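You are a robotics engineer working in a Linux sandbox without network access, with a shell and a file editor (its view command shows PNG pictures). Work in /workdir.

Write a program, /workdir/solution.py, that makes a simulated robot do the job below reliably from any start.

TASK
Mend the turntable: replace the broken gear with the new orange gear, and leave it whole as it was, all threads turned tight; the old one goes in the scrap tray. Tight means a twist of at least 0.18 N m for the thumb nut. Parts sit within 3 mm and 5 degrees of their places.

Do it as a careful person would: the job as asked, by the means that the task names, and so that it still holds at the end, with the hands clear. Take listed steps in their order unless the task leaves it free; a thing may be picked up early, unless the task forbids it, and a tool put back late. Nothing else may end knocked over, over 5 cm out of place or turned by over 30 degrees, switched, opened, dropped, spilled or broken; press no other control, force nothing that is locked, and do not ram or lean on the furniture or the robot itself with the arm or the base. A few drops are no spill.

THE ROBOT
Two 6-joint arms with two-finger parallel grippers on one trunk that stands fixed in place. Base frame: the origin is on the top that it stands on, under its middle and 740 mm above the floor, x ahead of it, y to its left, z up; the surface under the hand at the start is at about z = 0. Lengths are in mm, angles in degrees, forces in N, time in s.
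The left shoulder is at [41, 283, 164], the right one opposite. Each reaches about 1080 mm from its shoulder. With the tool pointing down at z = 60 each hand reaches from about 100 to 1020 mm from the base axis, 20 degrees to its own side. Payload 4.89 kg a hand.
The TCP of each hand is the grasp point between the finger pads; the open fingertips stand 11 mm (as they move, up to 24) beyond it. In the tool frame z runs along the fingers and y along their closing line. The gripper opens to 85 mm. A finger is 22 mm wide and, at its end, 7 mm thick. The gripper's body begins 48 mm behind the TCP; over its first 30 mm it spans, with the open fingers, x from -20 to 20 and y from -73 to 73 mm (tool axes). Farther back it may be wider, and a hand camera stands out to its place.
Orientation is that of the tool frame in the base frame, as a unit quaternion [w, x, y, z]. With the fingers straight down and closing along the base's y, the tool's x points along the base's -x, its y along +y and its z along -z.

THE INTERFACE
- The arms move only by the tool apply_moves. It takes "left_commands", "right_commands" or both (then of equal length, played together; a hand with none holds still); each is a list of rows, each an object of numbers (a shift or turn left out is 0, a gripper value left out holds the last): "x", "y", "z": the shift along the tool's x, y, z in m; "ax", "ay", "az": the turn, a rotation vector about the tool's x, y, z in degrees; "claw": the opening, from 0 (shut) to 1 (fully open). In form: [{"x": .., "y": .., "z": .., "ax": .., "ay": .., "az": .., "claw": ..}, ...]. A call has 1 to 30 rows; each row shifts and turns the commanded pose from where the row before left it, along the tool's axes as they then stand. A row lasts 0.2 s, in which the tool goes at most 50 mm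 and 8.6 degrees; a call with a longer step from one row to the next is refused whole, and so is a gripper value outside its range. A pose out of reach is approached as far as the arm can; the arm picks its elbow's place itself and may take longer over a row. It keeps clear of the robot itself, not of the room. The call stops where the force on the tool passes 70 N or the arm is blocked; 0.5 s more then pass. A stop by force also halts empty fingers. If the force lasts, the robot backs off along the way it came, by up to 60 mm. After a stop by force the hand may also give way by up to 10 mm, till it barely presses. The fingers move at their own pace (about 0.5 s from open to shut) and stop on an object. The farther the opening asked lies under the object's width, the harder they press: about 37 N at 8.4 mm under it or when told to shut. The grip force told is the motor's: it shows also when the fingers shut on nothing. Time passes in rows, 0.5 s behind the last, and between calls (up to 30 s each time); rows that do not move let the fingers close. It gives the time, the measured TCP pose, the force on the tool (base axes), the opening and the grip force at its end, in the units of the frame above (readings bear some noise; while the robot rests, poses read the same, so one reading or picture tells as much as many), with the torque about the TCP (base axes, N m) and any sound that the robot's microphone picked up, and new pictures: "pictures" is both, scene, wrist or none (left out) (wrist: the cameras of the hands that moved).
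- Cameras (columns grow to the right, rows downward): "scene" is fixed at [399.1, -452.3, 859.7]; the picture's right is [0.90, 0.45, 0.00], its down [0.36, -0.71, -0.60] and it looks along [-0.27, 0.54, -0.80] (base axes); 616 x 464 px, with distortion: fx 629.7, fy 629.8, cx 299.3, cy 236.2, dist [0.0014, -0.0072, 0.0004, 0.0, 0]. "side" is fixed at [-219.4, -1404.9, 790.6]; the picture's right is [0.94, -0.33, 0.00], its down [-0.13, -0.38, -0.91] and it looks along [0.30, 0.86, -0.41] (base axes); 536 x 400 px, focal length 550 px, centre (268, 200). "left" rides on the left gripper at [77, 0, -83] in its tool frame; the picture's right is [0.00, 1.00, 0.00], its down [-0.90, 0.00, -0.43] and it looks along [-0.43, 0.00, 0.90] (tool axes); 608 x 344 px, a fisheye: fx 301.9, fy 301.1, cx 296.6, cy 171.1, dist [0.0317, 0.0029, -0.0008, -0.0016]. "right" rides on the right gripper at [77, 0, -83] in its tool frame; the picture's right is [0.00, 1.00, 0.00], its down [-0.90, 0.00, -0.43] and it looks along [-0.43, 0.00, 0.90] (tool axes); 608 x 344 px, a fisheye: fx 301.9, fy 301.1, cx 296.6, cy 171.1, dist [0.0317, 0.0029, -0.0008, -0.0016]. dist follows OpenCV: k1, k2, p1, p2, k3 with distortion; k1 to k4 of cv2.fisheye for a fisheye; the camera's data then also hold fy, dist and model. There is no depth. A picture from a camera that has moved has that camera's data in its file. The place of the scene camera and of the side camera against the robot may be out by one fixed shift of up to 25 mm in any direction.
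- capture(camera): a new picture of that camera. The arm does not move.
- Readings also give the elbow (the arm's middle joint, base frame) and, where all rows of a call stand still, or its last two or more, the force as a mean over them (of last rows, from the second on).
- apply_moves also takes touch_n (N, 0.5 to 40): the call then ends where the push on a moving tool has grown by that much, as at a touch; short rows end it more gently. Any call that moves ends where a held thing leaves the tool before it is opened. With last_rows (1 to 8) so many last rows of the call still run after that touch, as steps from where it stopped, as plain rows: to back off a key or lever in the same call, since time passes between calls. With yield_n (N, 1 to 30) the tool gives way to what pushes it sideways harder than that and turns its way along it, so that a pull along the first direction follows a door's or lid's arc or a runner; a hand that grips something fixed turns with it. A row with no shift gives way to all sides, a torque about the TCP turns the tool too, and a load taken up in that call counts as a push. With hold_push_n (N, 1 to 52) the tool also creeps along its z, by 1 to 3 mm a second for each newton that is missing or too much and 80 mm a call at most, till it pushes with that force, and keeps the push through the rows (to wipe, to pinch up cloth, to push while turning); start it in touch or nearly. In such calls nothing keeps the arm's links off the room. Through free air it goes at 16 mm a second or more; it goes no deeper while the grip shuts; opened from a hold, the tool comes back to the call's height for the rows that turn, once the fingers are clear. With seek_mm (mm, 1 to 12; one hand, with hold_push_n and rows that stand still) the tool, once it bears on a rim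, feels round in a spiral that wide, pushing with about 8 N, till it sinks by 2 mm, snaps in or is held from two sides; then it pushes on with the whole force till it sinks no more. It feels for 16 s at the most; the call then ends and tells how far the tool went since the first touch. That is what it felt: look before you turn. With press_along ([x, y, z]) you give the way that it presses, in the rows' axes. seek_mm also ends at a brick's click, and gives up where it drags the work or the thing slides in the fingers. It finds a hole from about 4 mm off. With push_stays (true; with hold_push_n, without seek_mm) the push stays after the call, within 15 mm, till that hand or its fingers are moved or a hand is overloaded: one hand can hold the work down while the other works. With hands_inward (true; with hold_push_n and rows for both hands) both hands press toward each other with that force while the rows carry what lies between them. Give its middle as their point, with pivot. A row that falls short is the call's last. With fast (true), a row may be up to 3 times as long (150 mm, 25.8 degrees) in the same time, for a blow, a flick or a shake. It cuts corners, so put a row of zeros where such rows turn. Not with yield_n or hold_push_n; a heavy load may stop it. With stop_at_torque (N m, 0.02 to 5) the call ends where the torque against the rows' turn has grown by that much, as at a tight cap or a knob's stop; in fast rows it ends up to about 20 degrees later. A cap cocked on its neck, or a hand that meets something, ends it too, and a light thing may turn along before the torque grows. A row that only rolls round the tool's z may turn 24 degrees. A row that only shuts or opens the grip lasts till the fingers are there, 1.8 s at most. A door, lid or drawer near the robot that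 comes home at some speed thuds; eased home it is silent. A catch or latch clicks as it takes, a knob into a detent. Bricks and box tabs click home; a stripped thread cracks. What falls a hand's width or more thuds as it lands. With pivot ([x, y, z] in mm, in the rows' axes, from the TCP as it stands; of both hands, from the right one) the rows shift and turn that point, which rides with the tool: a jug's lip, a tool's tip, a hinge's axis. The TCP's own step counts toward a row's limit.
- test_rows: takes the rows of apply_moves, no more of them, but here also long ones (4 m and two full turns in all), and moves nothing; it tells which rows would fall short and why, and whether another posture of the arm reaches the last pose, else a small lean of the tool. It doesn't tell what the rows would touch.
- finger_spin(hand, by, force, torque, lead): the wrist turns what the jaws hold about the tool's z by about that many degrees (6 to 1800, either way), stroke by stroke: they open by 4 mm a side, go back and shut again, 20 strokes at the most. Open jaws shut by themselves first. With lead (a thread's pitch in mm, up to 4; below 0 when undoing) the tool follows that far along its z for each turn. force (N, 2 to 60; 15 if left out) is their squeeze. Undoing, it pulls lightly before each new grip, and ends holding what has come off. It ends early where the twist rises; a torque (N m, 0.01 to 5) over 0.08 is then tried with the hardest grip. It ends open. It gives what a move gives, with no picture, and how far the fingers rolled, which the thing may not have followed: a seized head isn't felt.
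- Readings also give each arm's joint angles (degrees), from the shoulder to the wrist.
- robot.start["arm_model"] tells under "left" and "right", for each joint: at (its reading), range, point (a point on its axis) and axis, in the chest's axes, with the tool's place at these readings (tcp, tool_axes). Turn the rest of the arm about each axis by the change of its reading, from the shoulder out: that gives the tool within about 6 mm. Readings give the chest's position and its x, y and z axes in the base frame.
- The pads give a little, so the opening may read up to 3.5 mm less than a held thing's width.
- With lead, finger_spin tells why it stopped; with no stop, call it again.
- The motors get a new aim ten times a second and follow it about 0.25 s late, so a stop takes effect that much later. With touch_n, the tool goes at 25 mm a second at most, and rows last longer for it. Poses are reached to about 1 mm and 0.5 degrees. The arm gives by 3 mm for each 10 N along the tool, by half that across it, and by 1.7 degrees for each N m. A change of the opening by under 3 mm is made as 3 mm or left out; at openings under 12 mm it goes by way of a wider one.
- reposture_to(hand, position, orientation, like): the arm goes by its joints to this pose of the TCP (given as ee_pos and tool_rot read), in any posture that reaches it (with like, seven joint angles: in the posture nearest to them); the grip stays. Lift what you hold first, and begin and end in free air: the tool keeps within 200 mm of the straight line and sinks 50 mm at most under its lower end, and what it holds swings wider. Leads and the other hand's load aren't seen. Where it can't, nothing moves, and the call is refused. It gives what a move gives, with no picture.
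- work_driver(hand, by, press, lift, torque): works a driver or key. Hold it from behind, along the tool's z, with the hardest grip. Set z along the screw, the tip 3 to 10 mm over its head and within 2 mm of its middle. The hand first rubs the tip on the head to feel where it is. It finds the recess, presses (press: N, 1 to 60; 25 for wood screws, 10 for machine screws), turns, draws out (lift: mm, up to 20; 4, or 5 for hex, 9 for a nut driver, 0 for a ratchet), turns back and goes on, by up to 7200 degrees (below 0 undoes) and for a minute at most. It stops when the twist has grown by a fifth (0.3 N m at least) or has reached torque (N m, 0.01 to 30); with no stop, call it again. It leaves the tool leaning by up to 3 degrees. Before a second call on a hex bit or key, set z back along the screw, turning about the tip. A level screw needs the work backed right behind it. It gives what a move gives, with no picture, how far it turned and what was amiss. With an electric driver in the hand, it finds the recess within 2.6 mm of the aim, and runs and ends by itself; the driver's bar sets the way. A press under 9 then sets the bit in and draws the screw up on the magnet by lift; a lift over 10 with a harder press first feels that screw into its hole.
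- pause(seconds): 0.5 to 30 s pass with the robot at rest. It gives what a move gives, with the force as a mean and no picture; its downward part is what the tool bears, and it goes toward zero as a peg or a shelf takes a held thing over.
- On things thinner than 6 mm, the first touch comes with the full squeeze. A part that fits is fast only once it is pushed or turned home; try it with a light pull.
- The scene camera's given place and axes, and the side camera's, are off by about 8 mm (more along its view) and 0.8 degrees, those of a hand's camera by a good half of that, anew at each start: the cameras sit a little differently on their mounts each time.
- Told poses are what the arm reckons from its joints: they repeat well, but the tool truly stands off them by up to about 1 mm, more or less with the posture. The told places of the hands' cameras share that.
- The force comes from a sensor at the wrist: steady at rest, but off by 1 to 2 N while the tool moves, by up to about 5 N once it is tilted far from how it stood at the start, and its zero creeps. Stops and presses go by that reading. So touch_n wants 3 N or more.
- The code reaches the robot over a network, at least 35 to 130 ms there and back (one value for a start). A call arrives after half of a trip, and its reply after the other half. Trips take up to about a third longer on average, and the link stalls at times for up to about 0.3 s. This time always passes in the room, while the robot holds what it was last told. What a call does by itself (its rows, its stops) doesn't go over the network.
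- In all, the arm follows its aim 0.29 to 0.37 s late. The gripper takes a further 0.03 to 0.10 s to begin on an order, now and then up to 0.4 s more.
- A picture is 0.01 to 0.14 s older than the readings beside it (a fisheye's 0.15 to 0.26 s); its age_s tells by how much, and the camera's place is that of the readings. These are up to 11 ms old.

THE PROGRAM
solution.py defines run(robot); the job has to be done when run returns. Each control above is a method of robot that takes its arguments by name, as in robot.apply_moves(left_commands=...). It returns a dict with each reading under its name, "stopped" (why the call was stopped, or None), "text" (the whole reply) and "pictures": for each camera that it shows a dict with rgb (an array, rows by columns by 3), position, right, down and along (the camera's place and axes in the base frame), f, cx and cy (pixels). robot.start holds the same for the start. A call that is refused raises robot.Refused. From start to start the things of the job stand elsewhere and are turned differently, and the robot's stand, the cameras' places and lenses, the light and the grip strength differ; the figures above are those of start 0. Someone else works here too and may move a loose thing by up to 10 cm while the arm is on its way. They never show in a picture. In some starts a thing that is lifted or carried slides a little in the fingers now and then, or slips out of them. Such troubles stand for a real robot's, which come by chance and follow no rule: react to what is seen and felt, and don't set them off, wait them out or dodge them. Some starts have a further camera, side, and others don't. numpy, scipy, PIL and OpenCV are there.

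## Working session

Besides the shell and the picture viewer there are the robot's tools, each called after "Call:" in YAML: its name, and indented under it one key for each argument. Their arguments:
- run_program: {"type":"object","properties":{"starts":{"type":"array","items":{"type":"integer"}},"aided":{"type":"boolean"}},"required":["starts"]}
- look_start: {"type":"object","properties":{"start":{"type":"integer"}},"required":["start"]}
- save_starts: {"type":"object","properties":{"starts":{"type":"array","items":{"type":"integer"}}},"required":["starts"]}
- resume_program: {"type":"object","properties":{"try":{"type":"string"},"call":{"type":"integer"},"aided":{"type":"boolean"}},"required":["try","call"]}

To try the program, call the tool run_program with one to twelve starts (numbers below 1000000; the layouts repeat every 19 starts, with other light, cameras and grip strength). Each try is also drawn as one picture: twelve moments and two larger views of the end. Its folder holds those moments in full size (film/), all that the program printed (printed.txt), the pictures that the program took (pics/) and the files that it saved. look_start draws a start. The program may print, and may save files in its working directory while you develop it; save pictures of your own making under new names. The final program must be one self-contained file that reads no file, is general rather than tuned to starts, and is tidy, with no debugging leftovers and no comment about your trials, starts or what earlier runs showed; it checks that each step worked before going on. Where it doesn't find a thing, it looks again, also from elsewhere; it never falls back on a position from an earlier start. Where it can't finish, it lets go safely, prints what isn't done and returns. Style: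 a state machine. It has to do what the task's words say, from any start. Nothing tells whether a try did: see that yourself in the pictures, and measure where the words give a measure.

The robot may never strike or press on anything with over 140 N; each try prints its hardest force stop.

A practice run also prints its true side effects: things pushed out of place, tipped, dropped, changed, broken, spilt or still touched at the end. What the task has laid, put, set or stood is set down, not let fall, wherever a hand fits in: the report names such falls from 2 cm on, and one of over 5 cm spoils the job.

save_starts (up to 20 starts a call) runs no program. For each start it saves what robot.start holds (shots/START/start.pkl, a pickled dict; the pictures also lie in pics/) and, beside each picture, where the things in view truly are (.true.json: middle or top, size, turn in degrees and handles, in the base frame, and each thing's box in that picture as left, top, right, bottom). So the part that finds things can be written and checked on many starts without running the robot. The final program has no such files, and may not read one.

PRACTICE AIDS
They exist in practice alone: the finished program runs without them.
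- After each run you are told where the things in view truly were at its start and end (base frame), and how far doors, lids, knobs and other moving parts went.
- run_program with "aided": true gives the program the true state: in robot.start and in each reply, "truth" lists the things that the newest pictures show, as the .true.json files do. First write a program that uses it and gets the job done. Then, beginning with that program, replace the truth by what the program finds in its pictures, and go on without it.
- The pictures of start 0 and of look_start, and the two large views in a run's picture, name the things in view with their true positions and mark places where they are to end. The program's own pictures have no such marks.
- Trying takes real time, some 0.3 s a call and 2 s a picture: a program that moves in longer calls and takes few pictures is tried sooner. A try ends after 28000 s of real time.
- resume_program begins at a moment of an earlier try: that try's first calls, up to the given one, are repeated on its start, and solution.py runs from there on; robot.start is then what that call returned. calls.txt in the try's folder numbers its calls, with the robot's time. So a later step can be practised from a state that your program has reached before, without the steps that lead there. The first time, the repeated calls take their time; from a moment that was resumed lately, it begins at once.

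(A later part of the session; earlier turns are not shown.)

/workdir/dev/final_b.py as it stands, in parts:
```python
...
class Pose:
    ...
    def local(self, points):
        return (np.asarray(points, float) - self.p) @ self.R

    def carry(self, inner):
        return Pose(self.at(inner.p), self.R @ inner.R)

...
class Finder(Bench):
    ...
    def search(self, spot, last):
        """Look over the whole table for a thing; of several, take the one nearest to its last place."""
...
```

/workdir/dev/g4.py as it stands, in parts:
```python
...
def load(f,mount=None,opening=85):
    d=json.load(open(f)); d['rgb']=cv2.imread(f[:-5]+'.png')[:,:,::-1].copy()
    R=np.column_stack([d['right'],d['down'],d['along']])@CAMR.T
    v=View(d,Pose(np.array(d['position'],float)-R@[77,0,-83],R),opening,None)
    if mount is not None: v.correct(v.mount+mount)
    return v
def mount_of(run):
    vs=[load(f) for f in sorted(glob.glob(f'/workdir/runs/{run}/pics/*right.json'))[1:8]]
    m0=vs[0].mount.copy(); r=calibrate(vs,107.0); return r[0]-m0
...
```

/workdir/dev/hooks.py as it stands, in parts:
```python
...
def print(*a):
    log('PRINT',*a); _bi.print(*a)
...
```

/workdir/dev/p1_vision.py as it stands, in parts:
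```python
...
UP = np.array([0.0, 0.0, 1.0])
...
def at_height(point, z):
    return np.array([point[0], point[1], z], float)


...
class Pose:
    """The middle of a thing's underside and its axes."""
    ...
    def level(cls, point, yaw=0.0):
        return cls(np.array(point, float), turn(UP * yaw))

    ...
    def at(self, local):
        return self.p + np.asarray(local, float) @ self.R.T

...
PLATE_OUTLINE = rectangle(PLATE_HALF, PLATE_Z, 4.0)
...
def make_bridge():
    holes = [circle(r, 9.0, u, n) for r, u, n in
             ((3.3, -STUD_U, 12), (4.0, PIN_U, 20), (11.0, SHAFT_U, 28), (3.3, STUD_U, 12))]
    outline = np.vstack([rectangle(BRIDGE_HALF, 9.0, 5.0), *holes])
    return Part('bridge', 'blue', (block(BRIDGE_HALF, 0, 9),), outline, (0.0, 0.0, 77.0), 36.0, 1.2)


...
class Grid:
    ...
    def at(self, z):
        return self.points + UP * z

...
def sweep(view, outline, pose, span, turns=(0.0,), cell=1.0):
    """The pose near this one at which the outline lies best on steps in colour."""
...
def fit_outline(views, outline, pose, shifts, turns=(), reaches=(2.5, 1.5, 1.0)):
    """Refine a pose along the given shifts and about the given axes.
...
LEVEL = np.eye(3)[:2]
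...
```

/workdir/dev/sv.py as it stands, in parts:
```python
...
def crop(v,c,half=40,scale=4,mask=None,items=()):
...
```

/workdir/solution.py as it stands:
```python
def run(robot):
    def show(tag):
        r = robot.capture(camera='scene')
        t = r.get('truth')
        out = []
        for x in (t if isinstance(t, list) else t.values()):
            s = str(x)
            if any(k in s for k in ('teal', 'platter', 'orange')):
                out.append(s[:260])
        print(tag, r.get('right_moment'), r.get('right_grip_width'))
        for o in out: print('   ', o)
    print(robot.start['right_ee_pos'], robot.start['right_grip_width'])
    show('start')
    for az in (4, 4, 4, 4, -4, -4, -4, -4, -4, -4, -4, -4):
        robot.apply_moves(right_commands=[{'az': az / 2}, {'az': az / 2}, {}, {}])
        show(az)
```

```bash
cd /workdir; cp dev/final_b.py solution.py; python3 - <<'E'
import re
for l in open('runs/029_start100/printed.txt'):
    m=re.search(r"'name': '(\w+).*'yaw': ([-\d.]+)",l)
    if m: print('  ',m.group(1),m.group(2),end='')
    else: print('\n',l.strip()[:30],end='')
E
```

```text
 [219.5, 40.0, 140.6] 45.9
 start None None   teal -95.0   orange -113.0   dotted -90.0
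 4 None None   teal -95.0   orange -113.0   dotted -93.0
 4 None None   teal -96.0   orange -113.0   dotted -98.0
 4 None None   teal -96.0   orange -113.0   dotted -102.0
 4 None None   teal -98.0   orange -112.0   dotted -105.0
 -4 None None   teal -97.0   orange -112.0   dotted -102.0
 -4 None None   teal -97.0   orange -112.0   dotted -98.0
 -4 None None   teal -97.0   orange -113.0   dotted -94.0
 -4 None None   teal -95.0   orange -113.0   dotted -90.0
 -4 None None   teal -91.0   orange -113.0   dotted -86.0
 -4 None None   teal -88.0   orange -116.0   dotted -82.0
 -4 None None   teal -84.0   orange -120.0   dotted -78.0
 -4 None None   teal -82.0   orange -121.0   dotted -74.0
```

```bash
cd /workdir; cat dev/g4.py; ls runs/028_start96/pics | grep -v json | tr '\n' ' '; echo; awk '{printf "%s:%s:%s ", $1,$2,substr($4,1,1)}' runs/028_start96/calls.txt
```

```text
from rv import *
CAMR=np.array([[0,1,0],[-0.9,0,-0.43],[-0.43,0,0.9]]).T; CAMR/=np.linalg.norm(CAMR,axis=0)
def load(f,mount=None,opening=85):
    d=json.load(open(f)); d['rgb']=cv2.imread(f[:-5]+'.png')[:,:,::-1].copy()
    R=np.column_stack([d['right'],d['down'],d['along']])@CAMR.T
    v=View(d,Pose(np.array(d['position'],float)-R@[77,0,-83],R),opening,None)
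    if mount is not None: v.correct(v.mount+mount)
    return v
def mount_of(run):
    vs=[load(f) for f in sorted(glob.glob(f'/workdir/runs/{run}/pics/*right.json'))[1:8]]
    m0=vs[0].mount.copy(); r=calibrate(vs,107.0); return r[0]-m0
if __name__=='__main__':
  run='021_start72'; m=mount_of(run); ims=[]
  for pair,u in(((368,370),90),((449,452),-90),((462,464),-90),((586,588),-90)):
    vs=[load(f'/workdir/runs/{run}/pics/{n:03d}_right.json',m) for n in pair]
    h=Pose.level((319.5,-0.5,0),90); h=sweep(vs[0],PLATE_OUTLINE,h,4,np.arange(-2,3)); h,s=fit_outline(vs,PLATE_OUTLINE,h,LEVEL,UP)
    nut=make_nut('n',u); seat=h.carry(Pose.level(nut.seat))
    fits=[fit_outline(vs,nut.outline,Pose(seat.p+UP*z,seat.R),np.eye(3)) for z in (0,3,6,12)]
    print(pair,[((p.p-seat.p).round(1),round(s,2)) for p,s in fits])
    p=max(fits,key=lambda f:f[1])[0]
    from sv import crop
    ims.append(np.vstack([crop(v,seat.p+UP*12,36,4,items=[p.at(nut.outline[:,:3])]) for v in vs]))
  cv2.imwrite('/workdir/pics/v.png',np.hstack(ims))
000_left.png 000_right.png 000_scene.png 000_side.png 008_right.png 010_right.png 013_right.png 015_right.png 018_right.png 020_right.png 023_right.png 026_right.png 028_right.png 031_right.png 033_right.png 036_right.png 038_right.png 058_right.png 062_right.png 064_right.png 067_right.png 070_right.png 127_right.png 129_right.png 132_right.png 185_right.png 187_right.png 190_right.png 208_right.png 210_right.png 213_right.png 227_right.png 229_right.png 231_right.png 233_right.png 236_right.png 245_right.png 255_right.png 257_right.png 259_right.png 261_right.png 264_right.png 270_right.png 274_right.png 299_right.png 301_right.png 303_right.png 311_right.png 314_right.png 325_right.png 327_right.png 329_right.png 332_right.png 334_right.png 342_right.png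 351_right.png 353_right.png 396_right.png 399_right.png 401_right.png 403_right.png 405_right.png 413_right.png 422_right.png 424_right.png 463_right.png 465_right.png 467_right.png 469_right.png 471_right.png 481_right.png 490_right.png 
1:1.1:a 2:2.9:a 3:5.6:a 4:9.7:a 5:13.5:a 6:13.7:c 7:17.4:a 8:17.6:c 9:20.9:a 10:21.1:c 11:23.4:a 12:23.6:c 13:27.3:a 14:27.4:c 15:29.6:a 16:29.8:c 17:33.6:a 18:33.7:c 19:42.0:a 20:42.1:c 21:45.8:a 22:45.9:c 23:51.2:a 24:51.3:c 25:55.8:a 26:55.9:c 27:59.3:a 28:59.5:c 29:63.5:a 30:63.6:c 31:65.4:a 32:66.9:a 33:68.5:a 34:70.0:a 35:71.9:a 36:73.4:a 37:75.0:a 38:76.1:a 39:78.3:a 40:79.4:a 41:81.5:a 42:82.7:a 43:83.6:a 44:84.8:a 45:88.5:a 46:88.6:c 47:94.8:a 48:94.9:c 49:97.5:a 50:97.7:c 51:100.3:a 52:100.4:c 53:106.5:a 54:106.7:c 55:113.7:a 56:116.0:a 57:117.6:a 58:119.4:a 59:120.9:a 60:124.5:a 61:125.6:a 62:129.2:a 63:130.5:a 64:134.1:a 65:135.2:a 66:138.8:a 67:140.1:a 68:143.7:a 69:144.9:a 70:148.4:a 71:149.8:a 72:153.3:a 73:154.5:a 74:155.6:a 75:159.2:a 76:160.6:a 77:164.1:a 78:165.4:a 79:166.5:a 80:170.1:a 81:171.5:a 82:175.0:a 83:176.3:a 84:177.4:a 85:181.0:a 86:182.3:a 87:185.8:a 88:187.2:a 89:189.0:a 90:190.1:a 91:191.1:a 92:193.1:a 93:194.1:a 94:196.1:a 95:197.2:a 96:198.2:a 97:199.4:a 98:200.9:a 99:202.1:a 100:206.1:a 101:206.2:c 102:208.9:a 103:209.0:c 104:215.2:a 105:215.3:c 106:222.3:a 107:224.2:a 108:225.8:a 109:227.5:a 110:229.1:a 111:232.7:a 112:233.8:a 113:237.4:a 114:238.7:a 115:243.1:a 116:245.6:a 117:249.1:a 118:250.5:a 119:254.1:a 120:255.2:a 121:258.8:a 122:260.1:a 123:263.7:a 124:264.9:a 125:266.1:a 126:269.6:a 127:270.9:a 128:274.5:a 129:275.8:a 130:277.0:a 131:280.5:a 132:281.9:a 133:285.4:a 134:286.7:a 135:287.9:a 136:291.4:a 137:292.8:a 138:296.3:a 139:297.7:a 140:299.7:a 141:300.7:a 142:301.8:a 143:303.8:a 144:304.8:a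 145:306.8:a 146:307.9:a 147:308.9:a 148:310.1:a 149:311.6:a 150:312.8:a 151:316.8:a 152:316.9:c 153:319.9:a 154:320.1:c 155:326.2:a 156:326.3:c 157:329.6:a 158:331.1:a 159:332.7:a 160:334.2:a 161:335.8:a 162:338.6:a 163:339.7:a 164:341.9:a 165:342.8:a 166:344.9:a 167:346.1:a 168:347.1:a 169:348.2:a 170:349.7:a 171:351.1:a 172:354.0:a 173:354.1:c 174:357.2:a 175:357.4:c 176:363.6:a 177:363.7:c 178:366.9:a 179:368.5:a 180:370.2:a 181:371.8:a 182:374.8:a 183:375.9:a 184:378.4:a 185:379.4:a 186:381.5:a 187:382.7:a 188:383.6:a 189:386.4:a 190:386.5:c 191:389.6:a 192:389.7:c 193:395.9:a 194:396.0:c 195:402.2:a 196:402.4:c 197:406.5:a 198:406.6:c 199:409.1:a 200:410.0:a 201:411.6:a 202:413.3:a 203:415.1:a 204:416.2:a 205:418.5:a 206:420.1:a 207:420.2:c 208:421.2:a 209:422.8:a 210:424.3:a 211:427.2:a 212:444.5:a 213:446.1:a 214:447.0:a 215:450.7:a 216:450.9:c 217:457.1:a 218:457.2:c 219:458.9:a 220:459.0:c 221:465.2:a 222:465.3:c 223:468.4:a 224:468.5:c 225:472.2:a 226:473.2:a 227:474.7:a 228:476.3:a 229:477.8:a 230:478.0:c 231:479.1:a 232:480.3:a 233:483.0:a 234:483.1:c 235:484.1:a 236:485.7:a 237:487.9:a 238:489.4:a 239:491.5:a 240:493.1:a 241:495.2:a 242:496.8:a 243:499.0:a 244:500.6:a 245:502.9:a 246:504.4:a 247:505.9:a 248:507.5:a 249:508.8:a 250:510.9:a 251:511.9:a 252:513.9:a 253:515.1:a 254:516.0:a 255:517.2:a 256:520.9:a 257:521.0:c 258:527.2:a 259:527.3:c 260:530.3:a 261:530.5:c 262:534.1:a 263:535.1:a 264:536.6:a 265:538.2:a 266:539.8:a 267:541.3:a 268:542.9:a 269:543.0:c 270:544.1:a 271:547.3:a 272:547.4:c 273:548.4:a 274:550.0:a 275:551.5:a 276:553.0:a 277:555.2:a 278:557.8:a 279:558.9:a 280:559.8:a 281:563.8:a 282:563.9:c 283:570.1:a 284:570.2:c 285:572.0:a 286:572.1:c 287:578.2:a 288:578.3:c 289:583.0:a 290:583.2:c 291:585.6:a 292:586.5:a 293:588.1:a 294:589.9:a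 295:591.4:a 296:592.6:a 297:598.2:a 298:598.4:c 299:599.4:a 300:600.9:a 301:602.6:a 302:606.5:a 303:607.7:a 304:608.6:a 305:612.9:a 306:613.1:c 307:619.2:a 308:619.3:c 309:621.2:a 310:622.7:a 311:624.3:a 312:625.9:a 313:627.6:a 314:629.8:a 315:635.0:a 316:636.1:a 317:639.7:a 318:641.0:a 319:645.0:a 320:646.4:a 321:649.9:a 322:651.3:a 323:655.6:a 324:657.2:a 325:660.7:a 326:662.1:a 327:671.2:a 328:672.4:a 329:676.0:a 330:677.3:a 331:687.4:a 332:689.6:a 333:693.2:a 334:694.5:a 335:703.4:a 336:705.0:a 337:706.6:a 338:708.1:a 339:709.7:a 340:711.2:a 341:712.8:a 342:714.3:a 343:715.9:a 344:717.4:a 345:718.6:a 346:719.5:a 347:720.6:a 348:723.1:a 349:723.3:c 350:729.4:a 351:729.5:c 352:731.3:a 353:731.4:c 354:737.6:a 355:737.7:c 356:743.2:a 357:743.4:c 358:745.1:a 359:746.3:a 360:747.8:a 361:749.6:a 362:751.2:a 363:752.3:a 364:755.4:a 365:755.5:c 366:756.5:a 367:758.1:a 368:759.8:a 369:764.5:a 370:766.1:a 371:767.0:a 372:771.5:a 373:771.7:c 374:777.8:a 375:778.0:c 376:779.6:a 377:781.2:a 378:783.0:a 379:784.8:a 380:788.3:a 381:789.5:a 382:793.0:a 383:794.4:a 384:799.9:a 385:801.0:a 386:804.6:a 387:806.0:a 388:811.6:a 389:812.7:a 390:816.3:a 391:817.7:a 392:829.7:a 393:832.6:a 394:836.2:a 395:837.6:a 396:845.6:a 397:847.6:a 398:851.2:a 399:852.5:a 400:856.3:a 401:857.9:a 402:859.5:a 403:861.0:a 404:862.6:a 405:864.1:a 406:865.7:a 407:867.2:a 408:868.8:a 409:869.9:a 410:870.9:a 411:875.0:a 412:875.1:c 413:881.3:a 414:881.4:c 415:883.2:a 416:883.3:c 417:889.5:a 418:889.6:c 419:893.6:a 420:893.8:c 421:895.6:a 422:896.5:a 423:898.1:a 424:899.9:a 425:901.5:a 426:902.6:a 427:903.7:a 428:906.5:a 429:906.6:c 430:907.6:a 431:909.2:a 432:910.7:a 433:912.3:a 434:914.3:a 435:915.5:a 436:916.4:a 437:918.1:a 438:918.2:c 439:919.6:a 440:920.5:a 
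```

```bash
cd /workdir/dev; cat rv.py; cat sv.py | head -30; cat > g7.py <<'E'
from g4 import *
from sv import crop
run='028_start96'; m=mount_of(run); print(m)
P=lambda n,o=85: load(f'/workdir/runs/{run}/pics/{n:03d}_right.json',m,o)
b=make_bridge()
ims=[]
for pair,g in(((259,261),274),((299,301),314)):
    vs=[P(n) for n in pair]
    h=Pose.level((269.5,49.5,0),-90); h=sweep(vs[0],PLATE_OUTLINE,h,4,np.arange(-2,3)); h,s=fit_outline(vs,PLATE_OUTLINE,h,LEVEL,UP)
    print('housing',h.p.round(2),round(h.yaw,2),round(s,2))
    v=P(g,36); print('tool',v.tool.p.round(2))
    st=Pose.level(at_height(h.p,v.tool.p[2]-24.5),h.yaw)
    for z in (-3,0,3,6):
        p,s=fit_outline([v],b.outline,Pose(st.p-UP*z,st.R),np.eye(3),UP)
        print('  ',p.p.round(2),round(p.yaw,2),round(s,2))
    p2,s=fit_outline([v],b.outline,p,np.eye(3),np.eye(3)); print('  free',p2.p.round(2),round(p2.yaw,2),p2.R[:,2].round(3),round(s,2))
    im=cv2.resize(cv2.imread(f'/workdir/runs/{run}/pics/{g:03d}_right.png'),None,fx=2,fy=2,interpolation=cv2.INTER_CUBIC)
    ims.append(im)
cv2.imwrite('/workdir/pics/v.png',np.vstack(ims))
E
python3 g7.py; grep -n "def make_bridge" -A14 p1_vision.py
```

```text
import json,glob,sys,time,pickle,os,re
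exec(open('/workdir/dev/p1_vision.py').read()+open('/workdir/dev/p2_arm.py').read()+open('/workdir/dev/p3_job.py').read())
from mont import mont
def records(run):
    out=[]
    with open(f'/workdir/runs/{run}/views.pkl','rb') as f:
        while True:
            try: out.append(pickle.load(f))
            except EOFError: return out
def runviews(run,only=None):
    recs=records(run); vs={}
    files=[(f,json.load(open(f))) for f in sorted(glob.glob(f'/workdir/runs/{run}/pics/*.json')) if ('right' in f or 'left' in f) and 'true' not in f]
    k=0
    for r in recs:
        n,side,told,p,R,w,mount,held,truth=r[:9]
        while k<len(files) and not np.allclose(files[k][1]['position'],told,atol=0.06): k+=1
        if k==len(files): break
        f,d=files[k]; k+=1
        if only and n not in only: continue
        d=dict(d); d['rgb']=cv2.imread(f[:-5]+'.png')[:,:,::-1].copy()
        if mount is not None and np.linalg.norm(mount[:3])<40: mount=None
        v=View(d,Pose(p,R),w,mount); v.n,v.truth,v.held,v.file=n,truth,held,f[:-5]+'.png'
        vs[n]=v
    return vs
def overlay(v,items=(),scale=2):
    im=cv2.resize(v.rgb[:,:,::-1].clip(0,255).astype(np.uint8),None,fx=scale,fy=scale,interpolation=cv2.INTER_CUBIC)
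    for outline,pose in items:
        P=pose.at(outline[:,:3])
        for q,s in zip(v.project(P),v.shows(P)): cv2.circle(im,tuple(int(x) for x in (q+.5)*scale),1,(0,0,255) if s else (255,0,255),-1)
    return im
def tr(v,name): return [t for t in v.truth if t['name']==name and 'centre' in t]
from rv import *
def strays(run):
    out=[]
    try:
        with open(f'/workdir/runs/{run}/strays.pkl','rb') as f:
            while True:
                try: out.append(pickle.load(f))
                except EOFError: return out
    except FileNotFoundError: return out
def back(x): return Pose(x[1],x[2]) if isinstance(x,tuple) else x
class FakeRobot:
    start=pickle.load(open('/workdir/shots/0/start.pkl','rb'))
def job_for(info):
    j=Job(FakeRobot()); j.housing=back(info['housing']); j.tray=back(info['tray'])
    for p,s in zip(j.parts,info['parts']): p.pose=back(s)
    j.table.mat,j.table.paper=info['table']
    return j,[p for p in j.parts if p.name==info['name']][0]
TRUE={'platter':'dotted platter','bridge':'blue bridge','near nut':'thumb nut','far nut':'thumb nut','broken gear':'broken gear','new gear':'orange gear'}
def crop(v,c,half=40,scale=4,mask=None,items=()):
    q=v.project(np.array(c,float)); x,y=int(q[0]),int(q[1])
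    im=v.rgb[:,:,::-1].clip(0,255).astype(np.uint8)
    im=cv2.copyMakeBorder(im,400,400,400,400,0)[y+400-half:y+400+half,x+400-half:x+400+half]
    im=cv2.resize(im,None,fx=scale,fy=scale,interpolation=cv2.INTER_CUBIC)
    if mask is not None:
        m=cv2.copyMakeBorder(mask.astype(np.uint8),400,400,400,400,0)[y+400-half:y+400+half,x+400-half:x+400+half]
        m=cv2.resize(m,None,fx=scale,fy=scale,interpolation=cv2.INTER_NEAREST)
        cv2.drawContours(im,cv2.findContours(m,cv2.RETR_LIST,cv2.CHAIN_APPROX_NONE)[0],-1,(255,0,255),1)
    for P in items:
        for q in v.project(P): cv2.circle(im,tuple(int(t) for t in (q-[x-half,y-half]+.5)*scale),1,(0,0,255),-1)
    return im
[-2.41862363 -1.12557489 -4.20528909 -0.09430161  0.11029094  0.50220873]
housing [269.34  50.93   0.  ] -89.95 0.87
tool [268.52  51.23 158.28]
   [268.58  49.   132.29] -90.03 0.52
   [268.58  48.87 132.31] -90.04 0.53
   [268.58  47.47 132.3 ] -90.05 0.55
   [268.58  47.52 132.37] -90.04 0.53
  free [268.56  47.53 132.38] -90.03 [ 0.001 -0.004  1.   ] 0.54
housing [269.36  50.66   0.  ] -89.98 0.87
tool [270.16  50.92 158.22]
   [270.13  50.87 132.34] -89.82 0.59
   [270.13  50.82 132.33] -89.82 0.59
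   [270.13  50.82 132.33] -89.82 0.59
   [270.13  50.82 132.33] -89.82 0.59
  free [269.79  50.89 132.47] -89.82 [ 0.057 -0.003  0.998] 0.59
170:def make_bridge():
171-    holes = [circle(r, 9.0, u, n) for r, u, n in
172-             ((3.3, -STUD_U, 12), (4.0, PIN_U, 20), (11.0, SHAFT_U, 28), (3.3, STUD_U, 12))]
173-    outline = np.vstack([rectangle(BRIDGE_HALF, 9.0, 5.0), *holes])
174-    return Part('bridge', 'blue', (block(BRIDGE_HALF, 0, 9),), outline, (0.0, 0.0, 77.0), 36.0, 1.2)
175-
176-
177-def make_platter():
178-    return Part('platter', 'black', (cylinder(68.0, 0, 7), cylinder(23.0, 7, 25)), circle(68.0, 7.0),
179-                (SHAFT_U, 0.0, 107.0), 46.0, 10.0)
180-
181-
182-def fingertip(opening):
183-    """How far the fingertips stand beyond the TCP at this opening."""
184-    swing = math.asin((37.0 - (85.0 - opening) / 2) / 57.5)
```

View /workdir/pics/v.png

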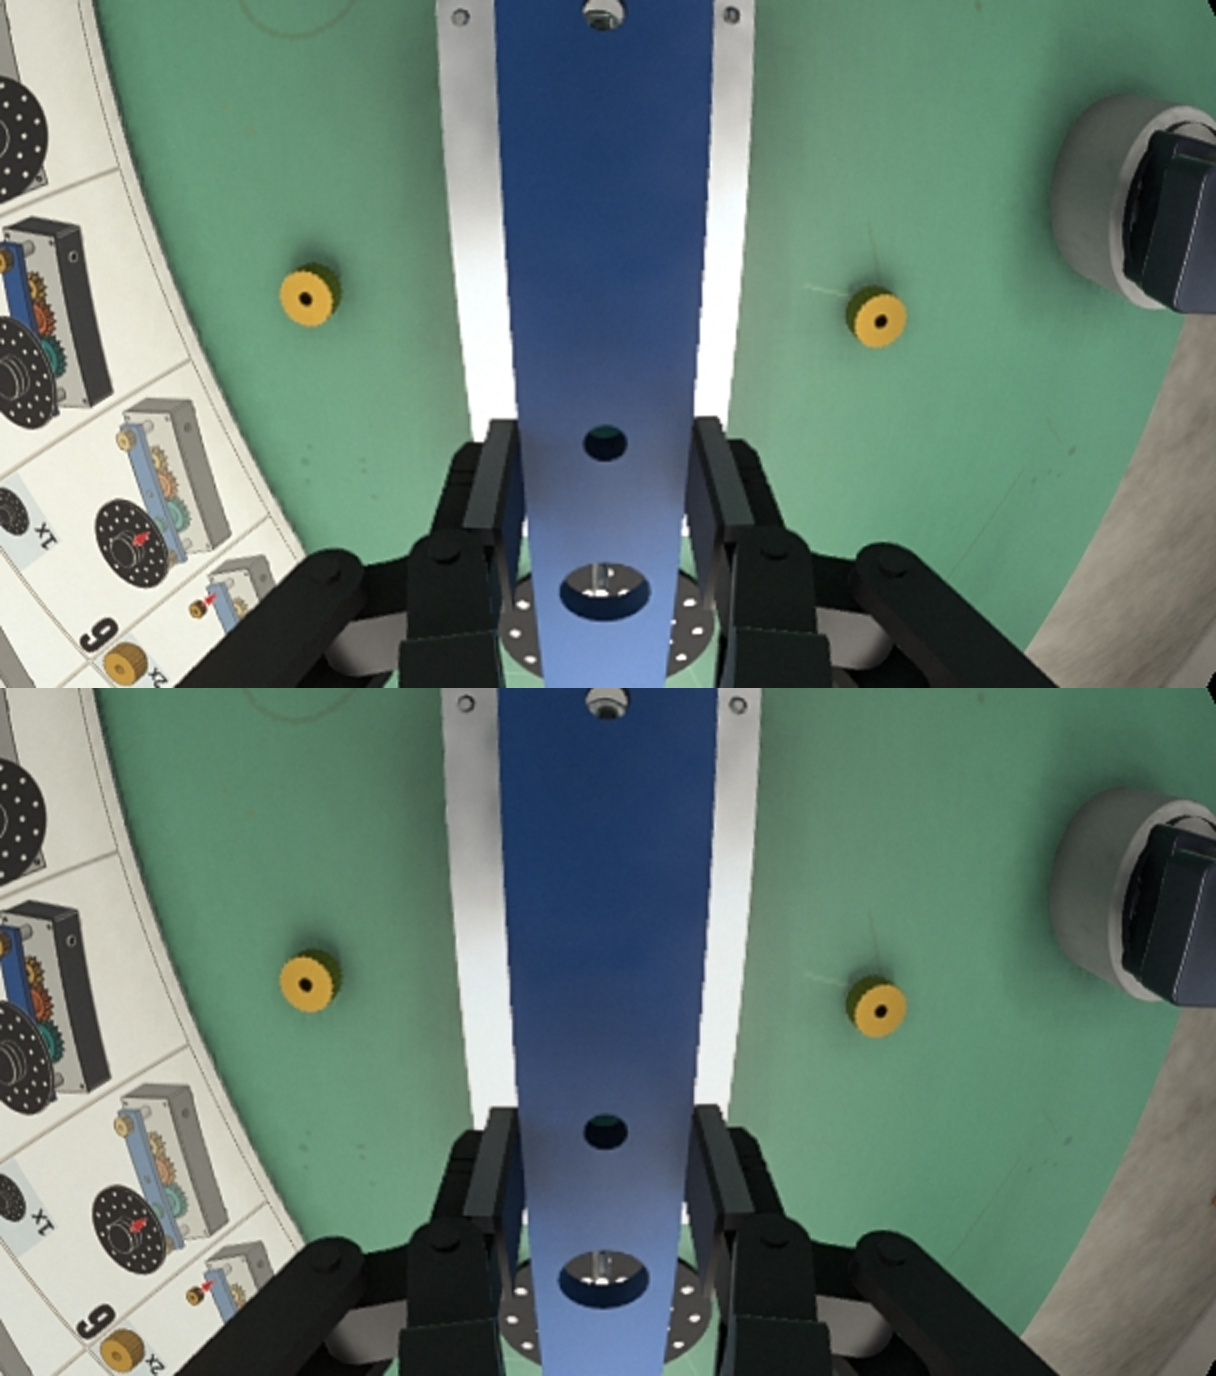

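```bash
cd /workdir/dev; grep -n "^def fit_outline" -B42 -A36 p1_vision.py; grep -n "^def shows_shaft_hole" -A12 p1_vision.py; cat >> g7.py <<'E'
ims=[]
for g in (274,314):
    v=P(g,36); good=Pose.level(v.tool.p+[0,-0.1,-25.9],-90)
    p,s=fit_outline([v],b.outline,good,np.eye(3),UP)
    row=[]
    for u in (-90,-6.8,40):
        for q in (good,p):
            row.append(crop(v,good.at((u,0,9)),32,3,items=[q.at(b.outline[:,:3])]))
    ims.append(np.hstack(row))
cv2.imwrite('/workdir/pics/v.png',np.vstack(ims))
E
python3 g7.py >/dev/null
```

```text
275-        'grey': plain,
276-        'black': plain & (bright < 95),
277-        'paper': (np.abs(red) < 0.15) & (blue > -0.3) & (blue < 0.12) & (red > -0.07) & (bright > 90),
278-    }[name]
279-
280-
281-# ---------------------------------------------------------------- fitting outlines
282-
283-def placed(outline, pose):
284-    return pose.at(outline[:, :3]), outline[:, 3:] @ pose.R.T
285-
286-
287-def sweep(view, outline, pose, span, turns=(0.0,), cell=1.0):
288-    """The pose near this one at which the outline lies best on steps in colour."""
289-    shifts = Grid((0, 0), span, cell).points.reshape(-1, 1, 3)
290-    best = (-1.0, pose)
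291-    for angle in turns:
292-        turned = Pose(pose.p, turn(UP * angle) @ pose.R)
293-        points, normals = placed(outline, turned)
294-        seen = view.shows(points)
295-        if not seen.any():
296-            continue
297-        points, normals = points[seen] + shifts, normals[seen] * cell
298-        steps = np.linalg.norm(view.colours(points + normals) - view.colours(points - normals), axis=-1)
299-        score = np.sqrt(np.minimum(steps, 120)).mean(1)
300-        if score.max() > best[0]:
301-            best = (score.max(), Pose(pose.p + shifts[score.argmax(), 0], turned.R))
302-    return best[1]
303-
304-
305-def trace(view, points, normals, reach):
306-    """How far along each normal the strongest step in colour lies, and whether it is a clear one."""
307-    spacing = 0.15
308-    offsets = np.arange(-reach - 1.2, reach + 1.2, spacing)
309-    strip = view.colours(points[:, None] + offsets[:, None] * normals[:, None])
310-    slope = np.linalg.norm(ndimage.gaussian_filter1d(strip, 0.4 / spacing, axis=1, order=1), axis=-1) / spacing
311-    peak = np.where(np.abs(offsets) <= reach, slope, 0).argmax(1).clip(1, len(offsets) - 2)
312-    before, top, after = (slope[np.arange(len(peak)), peak + k] for k in (-1, 0, 1))
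313-    nudge = np.clip(0.5 * (after - before) / np.maximum(2 * top - before - after, 1e-6), -1, 1)
314-    return offsets[peak] + nudge * spacing, (top > 5) & (top >= before) & (top >= after)
315-
316-
317:def fit_outline(views, outline, pose, shifts, turns=(), reaches=(2.5, 1.5, 1.0)):
318-    """Refine a pose along the given shifts and about the given axes.
319-
320-    Returns the pose and the share of the visible outline that then lies on edges.
321-    """
322-    shifts, turns = np.reshape(shifts, (-1, 3)), np.reshape(turns, (-1, 3))
323-
324-    def moved(x):
325-        return Pose(pose.p + x[:len(shifts)] @ shifts, turn(x[len(shifts):] @ turns) @ pose.R)
326-
327-    x, share = np.zeros(len(shifts) + len(turns)), 0.0
328-    for reach in reaches:
329-        local, planes, levels, visible = [], [], [], 0
330-        points, normals = placed(outline, moved(x))
331-        for view in views:
332-            seen = view.shows(points)
333-            if not seen.any():
334-                continue
335-            offsets, clear = trace(view, points[seen], normals[seen], reach)
336-            edge = (points[seen] + offsets[:, None] * normals[seen])[clear]
337-            plane = np.cross(edge - view.camera.p, np.cross(moved(x).R[:, 2], normals[seen][clear]))
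338-            plane /= np.linalg.norm(plane, axis=1, keepdims=True)
339-            local.append(outline[seen][clear, :3])
340-            planes.append(plane)
341-            levels.append(plane @ view.camera.p)
342-            visible += seen.sum()
343-        if sum(map(len, local)) < 12:
344-            return pose, 0.0
345-        local, planes, levels = map(np.concatenate, (local, planes, levels))
346-
347-        def misses(x):
348-            return (moved(x).at(local) * planes).sum(1) - levels
349-
350-        x = least_squares(lambda x: np.append(misses(x), 0.02 * x), x, loss='cauchy', f_scale=0.15 * reach).x
351-        share = np.count_nonzero(np.abs(misses(x)) < 0.45) / visible
352-    return moved(x), share
353-
527:def shows_shaft_hole(view, bridge):
528-    """Whether the bridge's big hole shows where this pose has it; its long edges look alike all along."""
529-    spots = [[(SHAFT_U + u, v, z) for v in (-2, 0, 2)] for u, z in ((-14.5, 9.0), (0.0, 4.5), (14.5, 9.0))]
530-    rgb = view.colours(bridge.at(spots)).mean(1) + 6.0
531-    before, hole, after = np.log(rgb[:, 2] / rgb[:, 1])
532-    return min(before, after) > hole + 0.15
533-
534-
535-# ---------------------------------------------------------------- parts that lie anyhow
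536-
537-ANYHOW = np.eye(3), np.eye(3)
538-WIDE_REACHES = 3.0, 2.0, 1.2, 1.0
539-
```

View /workdir/pics/v.png

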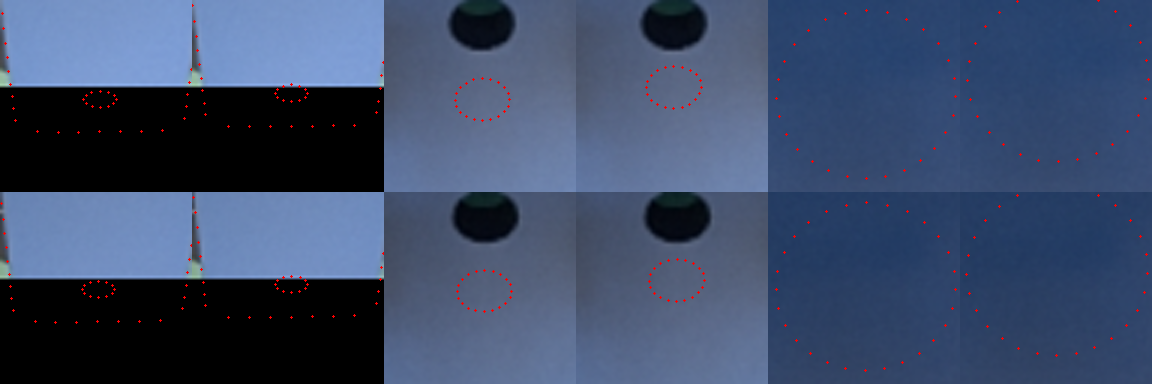

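```bash
cd /workdir/dev; sed -i 's/49.5,0),-90)/49.5,0),90)/; s/-25.9\],-90)/-25.9],90)/' g7.py; python3 g7.py
```

```text
[-2.41862363 -1.12557489 -4.20528909 -0.09430161  0.11029094  0.50220873]
housing [269.34  50.93   0.  ] 90.05 0.87
tool [268.52  51.23 158.28]
   [268.56  51.31 132.65] 89.97 0.77
   [268.56  50.33 132.55] 89.97 0.74
   [268.56  50.33 132.55] 89.97 0.74
   [268.56  50.34 132.54] 89.97 0.74
  free [268.88  50.32 132.87] 89.97 [-0.052 -0.009  0.999] 0.78
housing [269.36  50.66   0.  ] 90.02 0.87
tool [270.16  50.92 158.22]
   [270.14  50.96 132.64] 90.18 0.79
   [270.13  50.32 132.37] 90.17 0.76
   [270.13  50.33 132.36] 90.17 0.76
   [270.13  50.34 132.36] 90.17 0.76
  free [270.44  50.13 132.9 ] 90.17 [-0.051 -0.007  0.999] 0.79
```

View /workdir/pics/v.png

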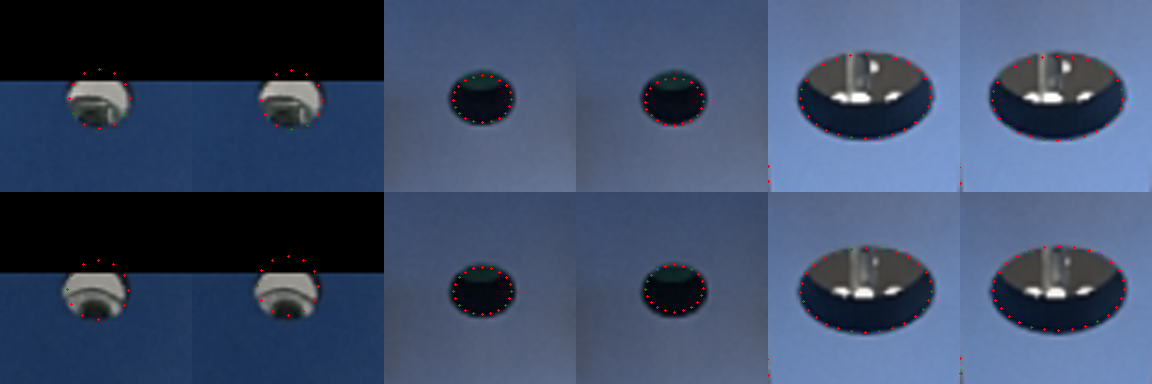

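```bash
cd /workdir/dev; cat > g8.py <<'E'
from g4 import *
from sv import crop
run='028_start96'; m=mount_of(run)
P=lambda n,o=85: load(f'/workdir/runs/{run}/pics/{n:03d}_right.json',m,o)
ims=[]
for pair in((58,62),(67,70),(229,231),(255,257),(259,261),(299,301),(325,327),(467,469),(463,465)):
    vs=[P(n) for n in pair]
    h=Pose.level((269.5,50.5,0),90); h=sweep(vs[0],PLATE_OUTLINE,h,4,np.arange(-2,3)); h,s=fit_outline(vs,PLATE_OUTLINE,h,LEVEL,UP)
    st=h.carry(Pose.level((SHAFT_U,0,SHAFT_Z)))
    st=sweep(vs[0],HEX_OUTLINE,st,3,np.arange(-30,30,5),0.5)
    p,sh=fit_outline(vs,HEX_OUTLINE,st,np.eye(3),UP,(1.2,0.8))
    print(pair,[v.tool.p.round() for v in vs],'housing',h.p.round(2),round(s,2),'hex',h.local(p.p).round(2),round(p.yaw,1),round(sh,2))
    if pair[0] in (255,259,299): ims.append(np.hstack([crop(v,h.at((20,0,90)),90,3,items=[p.at(HEX_OUTLINE[:,:3])]) for v in vs]))
cv2.imwrite('/workdir/pics/v.png',np.vstack(ims[:3]))
E
python3 g8.py
```

```text
(58, 62) [array([230.,  51., 173.]), array([310.,  52., 173.])] housing [269.49  51.13   0.  ] 0.77 hex [ 40.21   0.22 120.43] 91.9 0.63
(67, 70) [array([310.,  52., 173.]), array([230.,  51., 174.])] housing [269.73  51.08   0.  ] 0.8 hex [ 39.73   0.27 121.73] 86.5 0.68
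(229, 231) [array([310.,  51., 173.]), array([229.,  50., 173.])] housing [269.16  50.69   0.  ] 0.79 hex [ 39.88  -0.41 120.84] 90.4 0.76
(255, 257) [array([309.,  50., 171.]), array([229.,  51., 174.])] housing [269.12  50.72   0.  ] 0.9 hex [ 40.63   0.14 120.58] 88.5 0.76
(259, 261) [array([229.,  51., 173.]), array([309.,  51., 173.])] housing [269.34  50.93   0.  ] 0.87 hex [ 39.99   0.16 121.2 ] 87.9 0.77
(299, 301) [array([230.,  51., 172.]), array([310.,  51., 173.])] housing [269.36  50.66   0.  ] 0.87 hex [ 40.18   0.32 120.52] 88.4 0.75
(325, 327) [array([229.,  51., 174.]), array([310.,  51., 174.])] housing [269.21  50.94   0.  ] 0.84 hex [ 39.79   0.2  121.22] 89.1 0.77
(467, 469) [array([229.,  51., 173.]), array([309.,  52., 173.])] housing [268.91  51.15   0.  ] 0.75 hex [ 39.31   0.62 120.08] 88.6 0.5
(463, 465) [array([309.,  51., 173.]), array([229.,  51., 173.])] housing [268.84  51.09   0.  ] 0.83 hex [3.9400e+01 1.0000e-02 1.2156e+02] 85.8 0.64
```

View /workdir/pics/v.png

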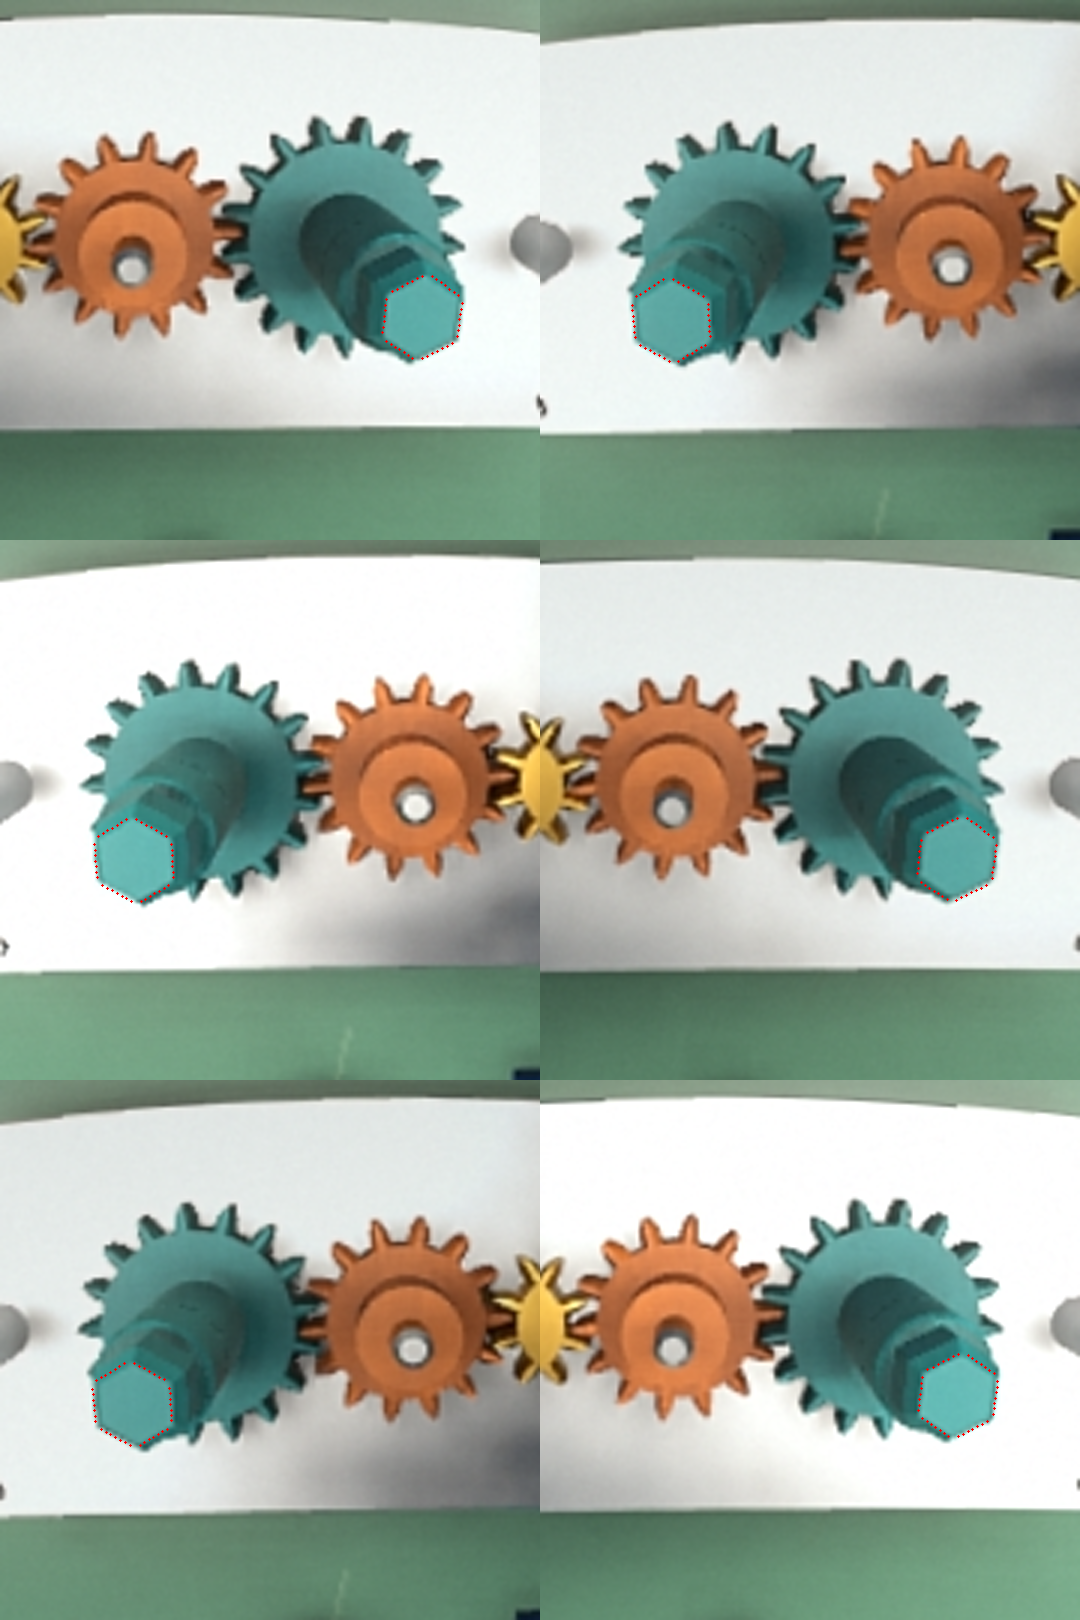

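```bash
cd /workdir; cat > solution.py <<'E'
def run(robot):
    def truth():
        t = robot.capture(camera='scene').get('truth')
        for x in t:
            if any(k in x['name'] for k in ('teal', 'bridge', 'housing')):
                print('   ', x['name'], x.get('centre'), x.get('yaw'), x.get('tilt'), x.get('foot_top_z'))
    def show(r):
        print(r['right_ee_pos'], r['right_ft_force'], r['right_moment'], r['stopped'])
    show(robot.start); print(robot.start['right_tool_rot']); truth()
    r = robot.apply_moves(right_commands=[{'z': 0.004}] * 6, touch_n=6)
    show(r); print(r['text'][:300]); truth()
    for k in range(4):
        r = robot.apply_moves(right_commands=[{'z': 0.002}, {}, {}])
        show(r)
    truth()
E
```

```text
(no output)
```

Call:
resume_program:
  try: "028_start96"
  call: 236
  aided: true

```text
start 96: the program ran to its end; ended at 494 s after 8 calls; force stops 0; side effects: tt bridge is still touched; picture: runs/030_start96/film.png
truly, at the start (base frame, mm): teal gear middle [270.0, 90.0, 85.0], turned -90.0 degrees; orange gear middle [167.0, 192.0, 13.0], turned 16.0 degrees; blue bridge middle [270.0, 50.0, 82.0], turned -90.0 degrees; dotted platter middle [270.0, 90.0, 120.0], turned -90.0 degrees; thumb nut middle [270.0, -40.0, 94.0], turned -90.0 degrees; broken gear middle [270.0, 43.0, 63.0], turned -90.0 degrees; scrap tray top [281.0, -199.0, 4.0], turned -108.0 degrees; leaflet middle [565.0, 105.0, 133.0], turned -80.0 degrees; filament spool middle [620.0, 610.0, 32.0], turned -90.0 degrees; scrap tray middle [281.0, -199.0, 11.0], turned -108.0 degrees; turntable housing middle [270.0, 50.0, 49.0], turned -90.0 degrees
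truly, at the end (base frame, mm): teal gear middle [269.0, 89.0, 85.0], turned -91.0 degrees; orange gear middle [269.0, 43.0, 63.0], turned 17.0 degrees; blue bridge middle [270.0, 49.0, 104.0], turned -90.0 degrees; dotted platter middle [265.0, 284.0, 13.0], turned -90.0 degrees; thumb nut middle [396.0, 57.0, 8.0], turned -159.0 degrees; thumb nut middle [144.0, 69.0, 8.0], turned -157.0 degrees; broken gear middle [282.0, -198.0, 17.0], turned -90.0 degrees; scrap tray top [281.0, -199.0, 4.0], turned -108.0 degrees; turntable housing middle [270.0, 50.0, 49.0], turned -90.0 degrees; scrap tray middle [281.0, -199.0, 11.0], turned -108.0 degrees; leaflet middle [565.0, 105.0, 133.0], turned -80.0 degrees
[269.4, 49.2, 150.1] [-0.1, 0.5, -0.4] [-0.06, -0.01, 0.05] None
[-0.002, -0.706, 0.708, -0.003]
    teal gear [269.0, 90.0, 85.0] -91.0 0 [50.0, 120.0]
    blue bridge [270.0, 49.0, 130.0] -90.0 0 [125.0, 134.0]
    turntable housing [270.0, 50.0, 49.0] -90.0 0 [0.0, 98.0]
[269.3, 49.1, 131.2] [-0.8, 0.7, -0.2] [-0.07, -0.11, 0.01] stopped in row 6 (right hand): the force on the tool changed by as much as was asked; the commanded pose now lies on the row's line, as far along as the tool got
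time: 487.8
left_ee_pos: [-123.0, 305.4, 480.5]
left_tool_rot: [-0.002, 0.82, 0.573, 0.0]
left_ft_force: [0.3, -0.4, 1.0]
left_moment: [0.04, 0.02, 0.01]
left_grip_width: 85.1
left_grasp_force: 0.0
left_joint angles: [109.2, -37.1, 0.0, 93.0, 55.9, 89.8, -0.8]
left_elbow: [138.0, 663.9, 503.0]
right
    teal gear [269.0, 89.0, 85.0] -91.0 0 [50.0, 120.0]
    blue bridge [270.0, 49.0, 111.0] -90.0 0 [106.0, 116.0]
    turntable housing [270.0, 50.0, 49.0] -90.0 0 [0.0, 98.0]
[269.3, 48.9, 129.9] [-0.9, 0.7, -0.5] [-0.1, -0.12, 0.01] None
[269.4, 49.0, 127.6] [-0.1, 0.1, -0.3] [-0.01, -0.01, 0.03] None
[269.5, 48.9, 125.2] [0.4, -0.1, -0.1] [0.02, 0.05, 0.03] None
[269.4, 49.0, 123.9] [-0.4, 0.3, -0.2] [-0.03, -0.05, 0.03] None
    teal gear [269.0, 89.0, 85.0] -91.0 0 [50.0, 120.0]
    blue bridge [270.0, 49.0, 104.0] -90.0 0 [99.0, 108.0]
    turntable housing [270.0, 50.0, 49.0] -90.0 0 [0.0, 98.0]
```

```bash
cd /workdir; cp dev/final_b.py solution.py; cat runs/030_start96/printed.txt
```

```text
[269.4, 49.2, 150.1] [-0.1, 0.5, -0.4] [-0.06, -0.01, 0.05] None
[-0.002, -0.706, 0.708, -0.003]
    teal gear [269.0, 90.0, 85.0] -91.0 0 [50.0, 120.0]
    blue bridge [270.0, 49.0, 130.0] -90.0 0 [125.0, 134.0]
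    turntable housing [270.0, 50.0, 49.0] -90.0 0 [0.0, 98.0]
[269.3, 49.1, 131.2] [-0.8, 0.7, -0.2] [-0.07, -0.11, 0.01] stopped in row 6 (right hand): the force on the tool changed by as much as was asked; the commanded pose now lies on the row's line, as far along as the tool got
time: 487.8
left_ee_pos: [-123.0, 305.4, 480.5]
left_tool_rot: [-0.002, 0.82, 0.573, 0.0]
left_ft_force: [0.3, -0.4, 1.0]
left_moment: [0.04, 0.02, 0.01]
left_grip_width: 85.1
left_grasp_force: 0.0
left_joint angles: [109.2, -37.1, 0.0, 93.0, 55.9, 89.8, -0.8]
left_elbow: [138.0, 663.9, 503.0]
right
    teal gear [269.0, 89.0, 85.0] -91.0 0 [50.0, 120.0]
    blue bridge [270.0, 49.0, 111.0] -90.0 0 [106.0, 116.0]
    turntable housing [270.0, 50.0, 49.0] -90.0 0 [0.0, 98.0]
[269.3, 48.9, 129.9] [-0.9, 0.7, -0.5] [-0.1, -0.12, 0.01] None
[269.4, 49.0, 127.6] [-0.1, 0.1, -0.3] [-0.01, -0.01, 0.03] None
[269.5, 48.9, 125.2] [0.4, -0.1, -0.1] [0.02, 0.05, 0.03] None
[269.4, 49.0, 123.9] [-0.4, 0.3, -0.2] [-0.03, -0.05, 0.03] None
    teal gear [269.0, 89.0, 85.0] -91.0 0 [50.0, 120.0]
    blue bridge [270.0, 49.0, 104.0] -90.0 0 [99.0, 108.0]
    turntable housing [270.0, 50.0, 49.0] -90.0 0 [0.0, 98.0]
```

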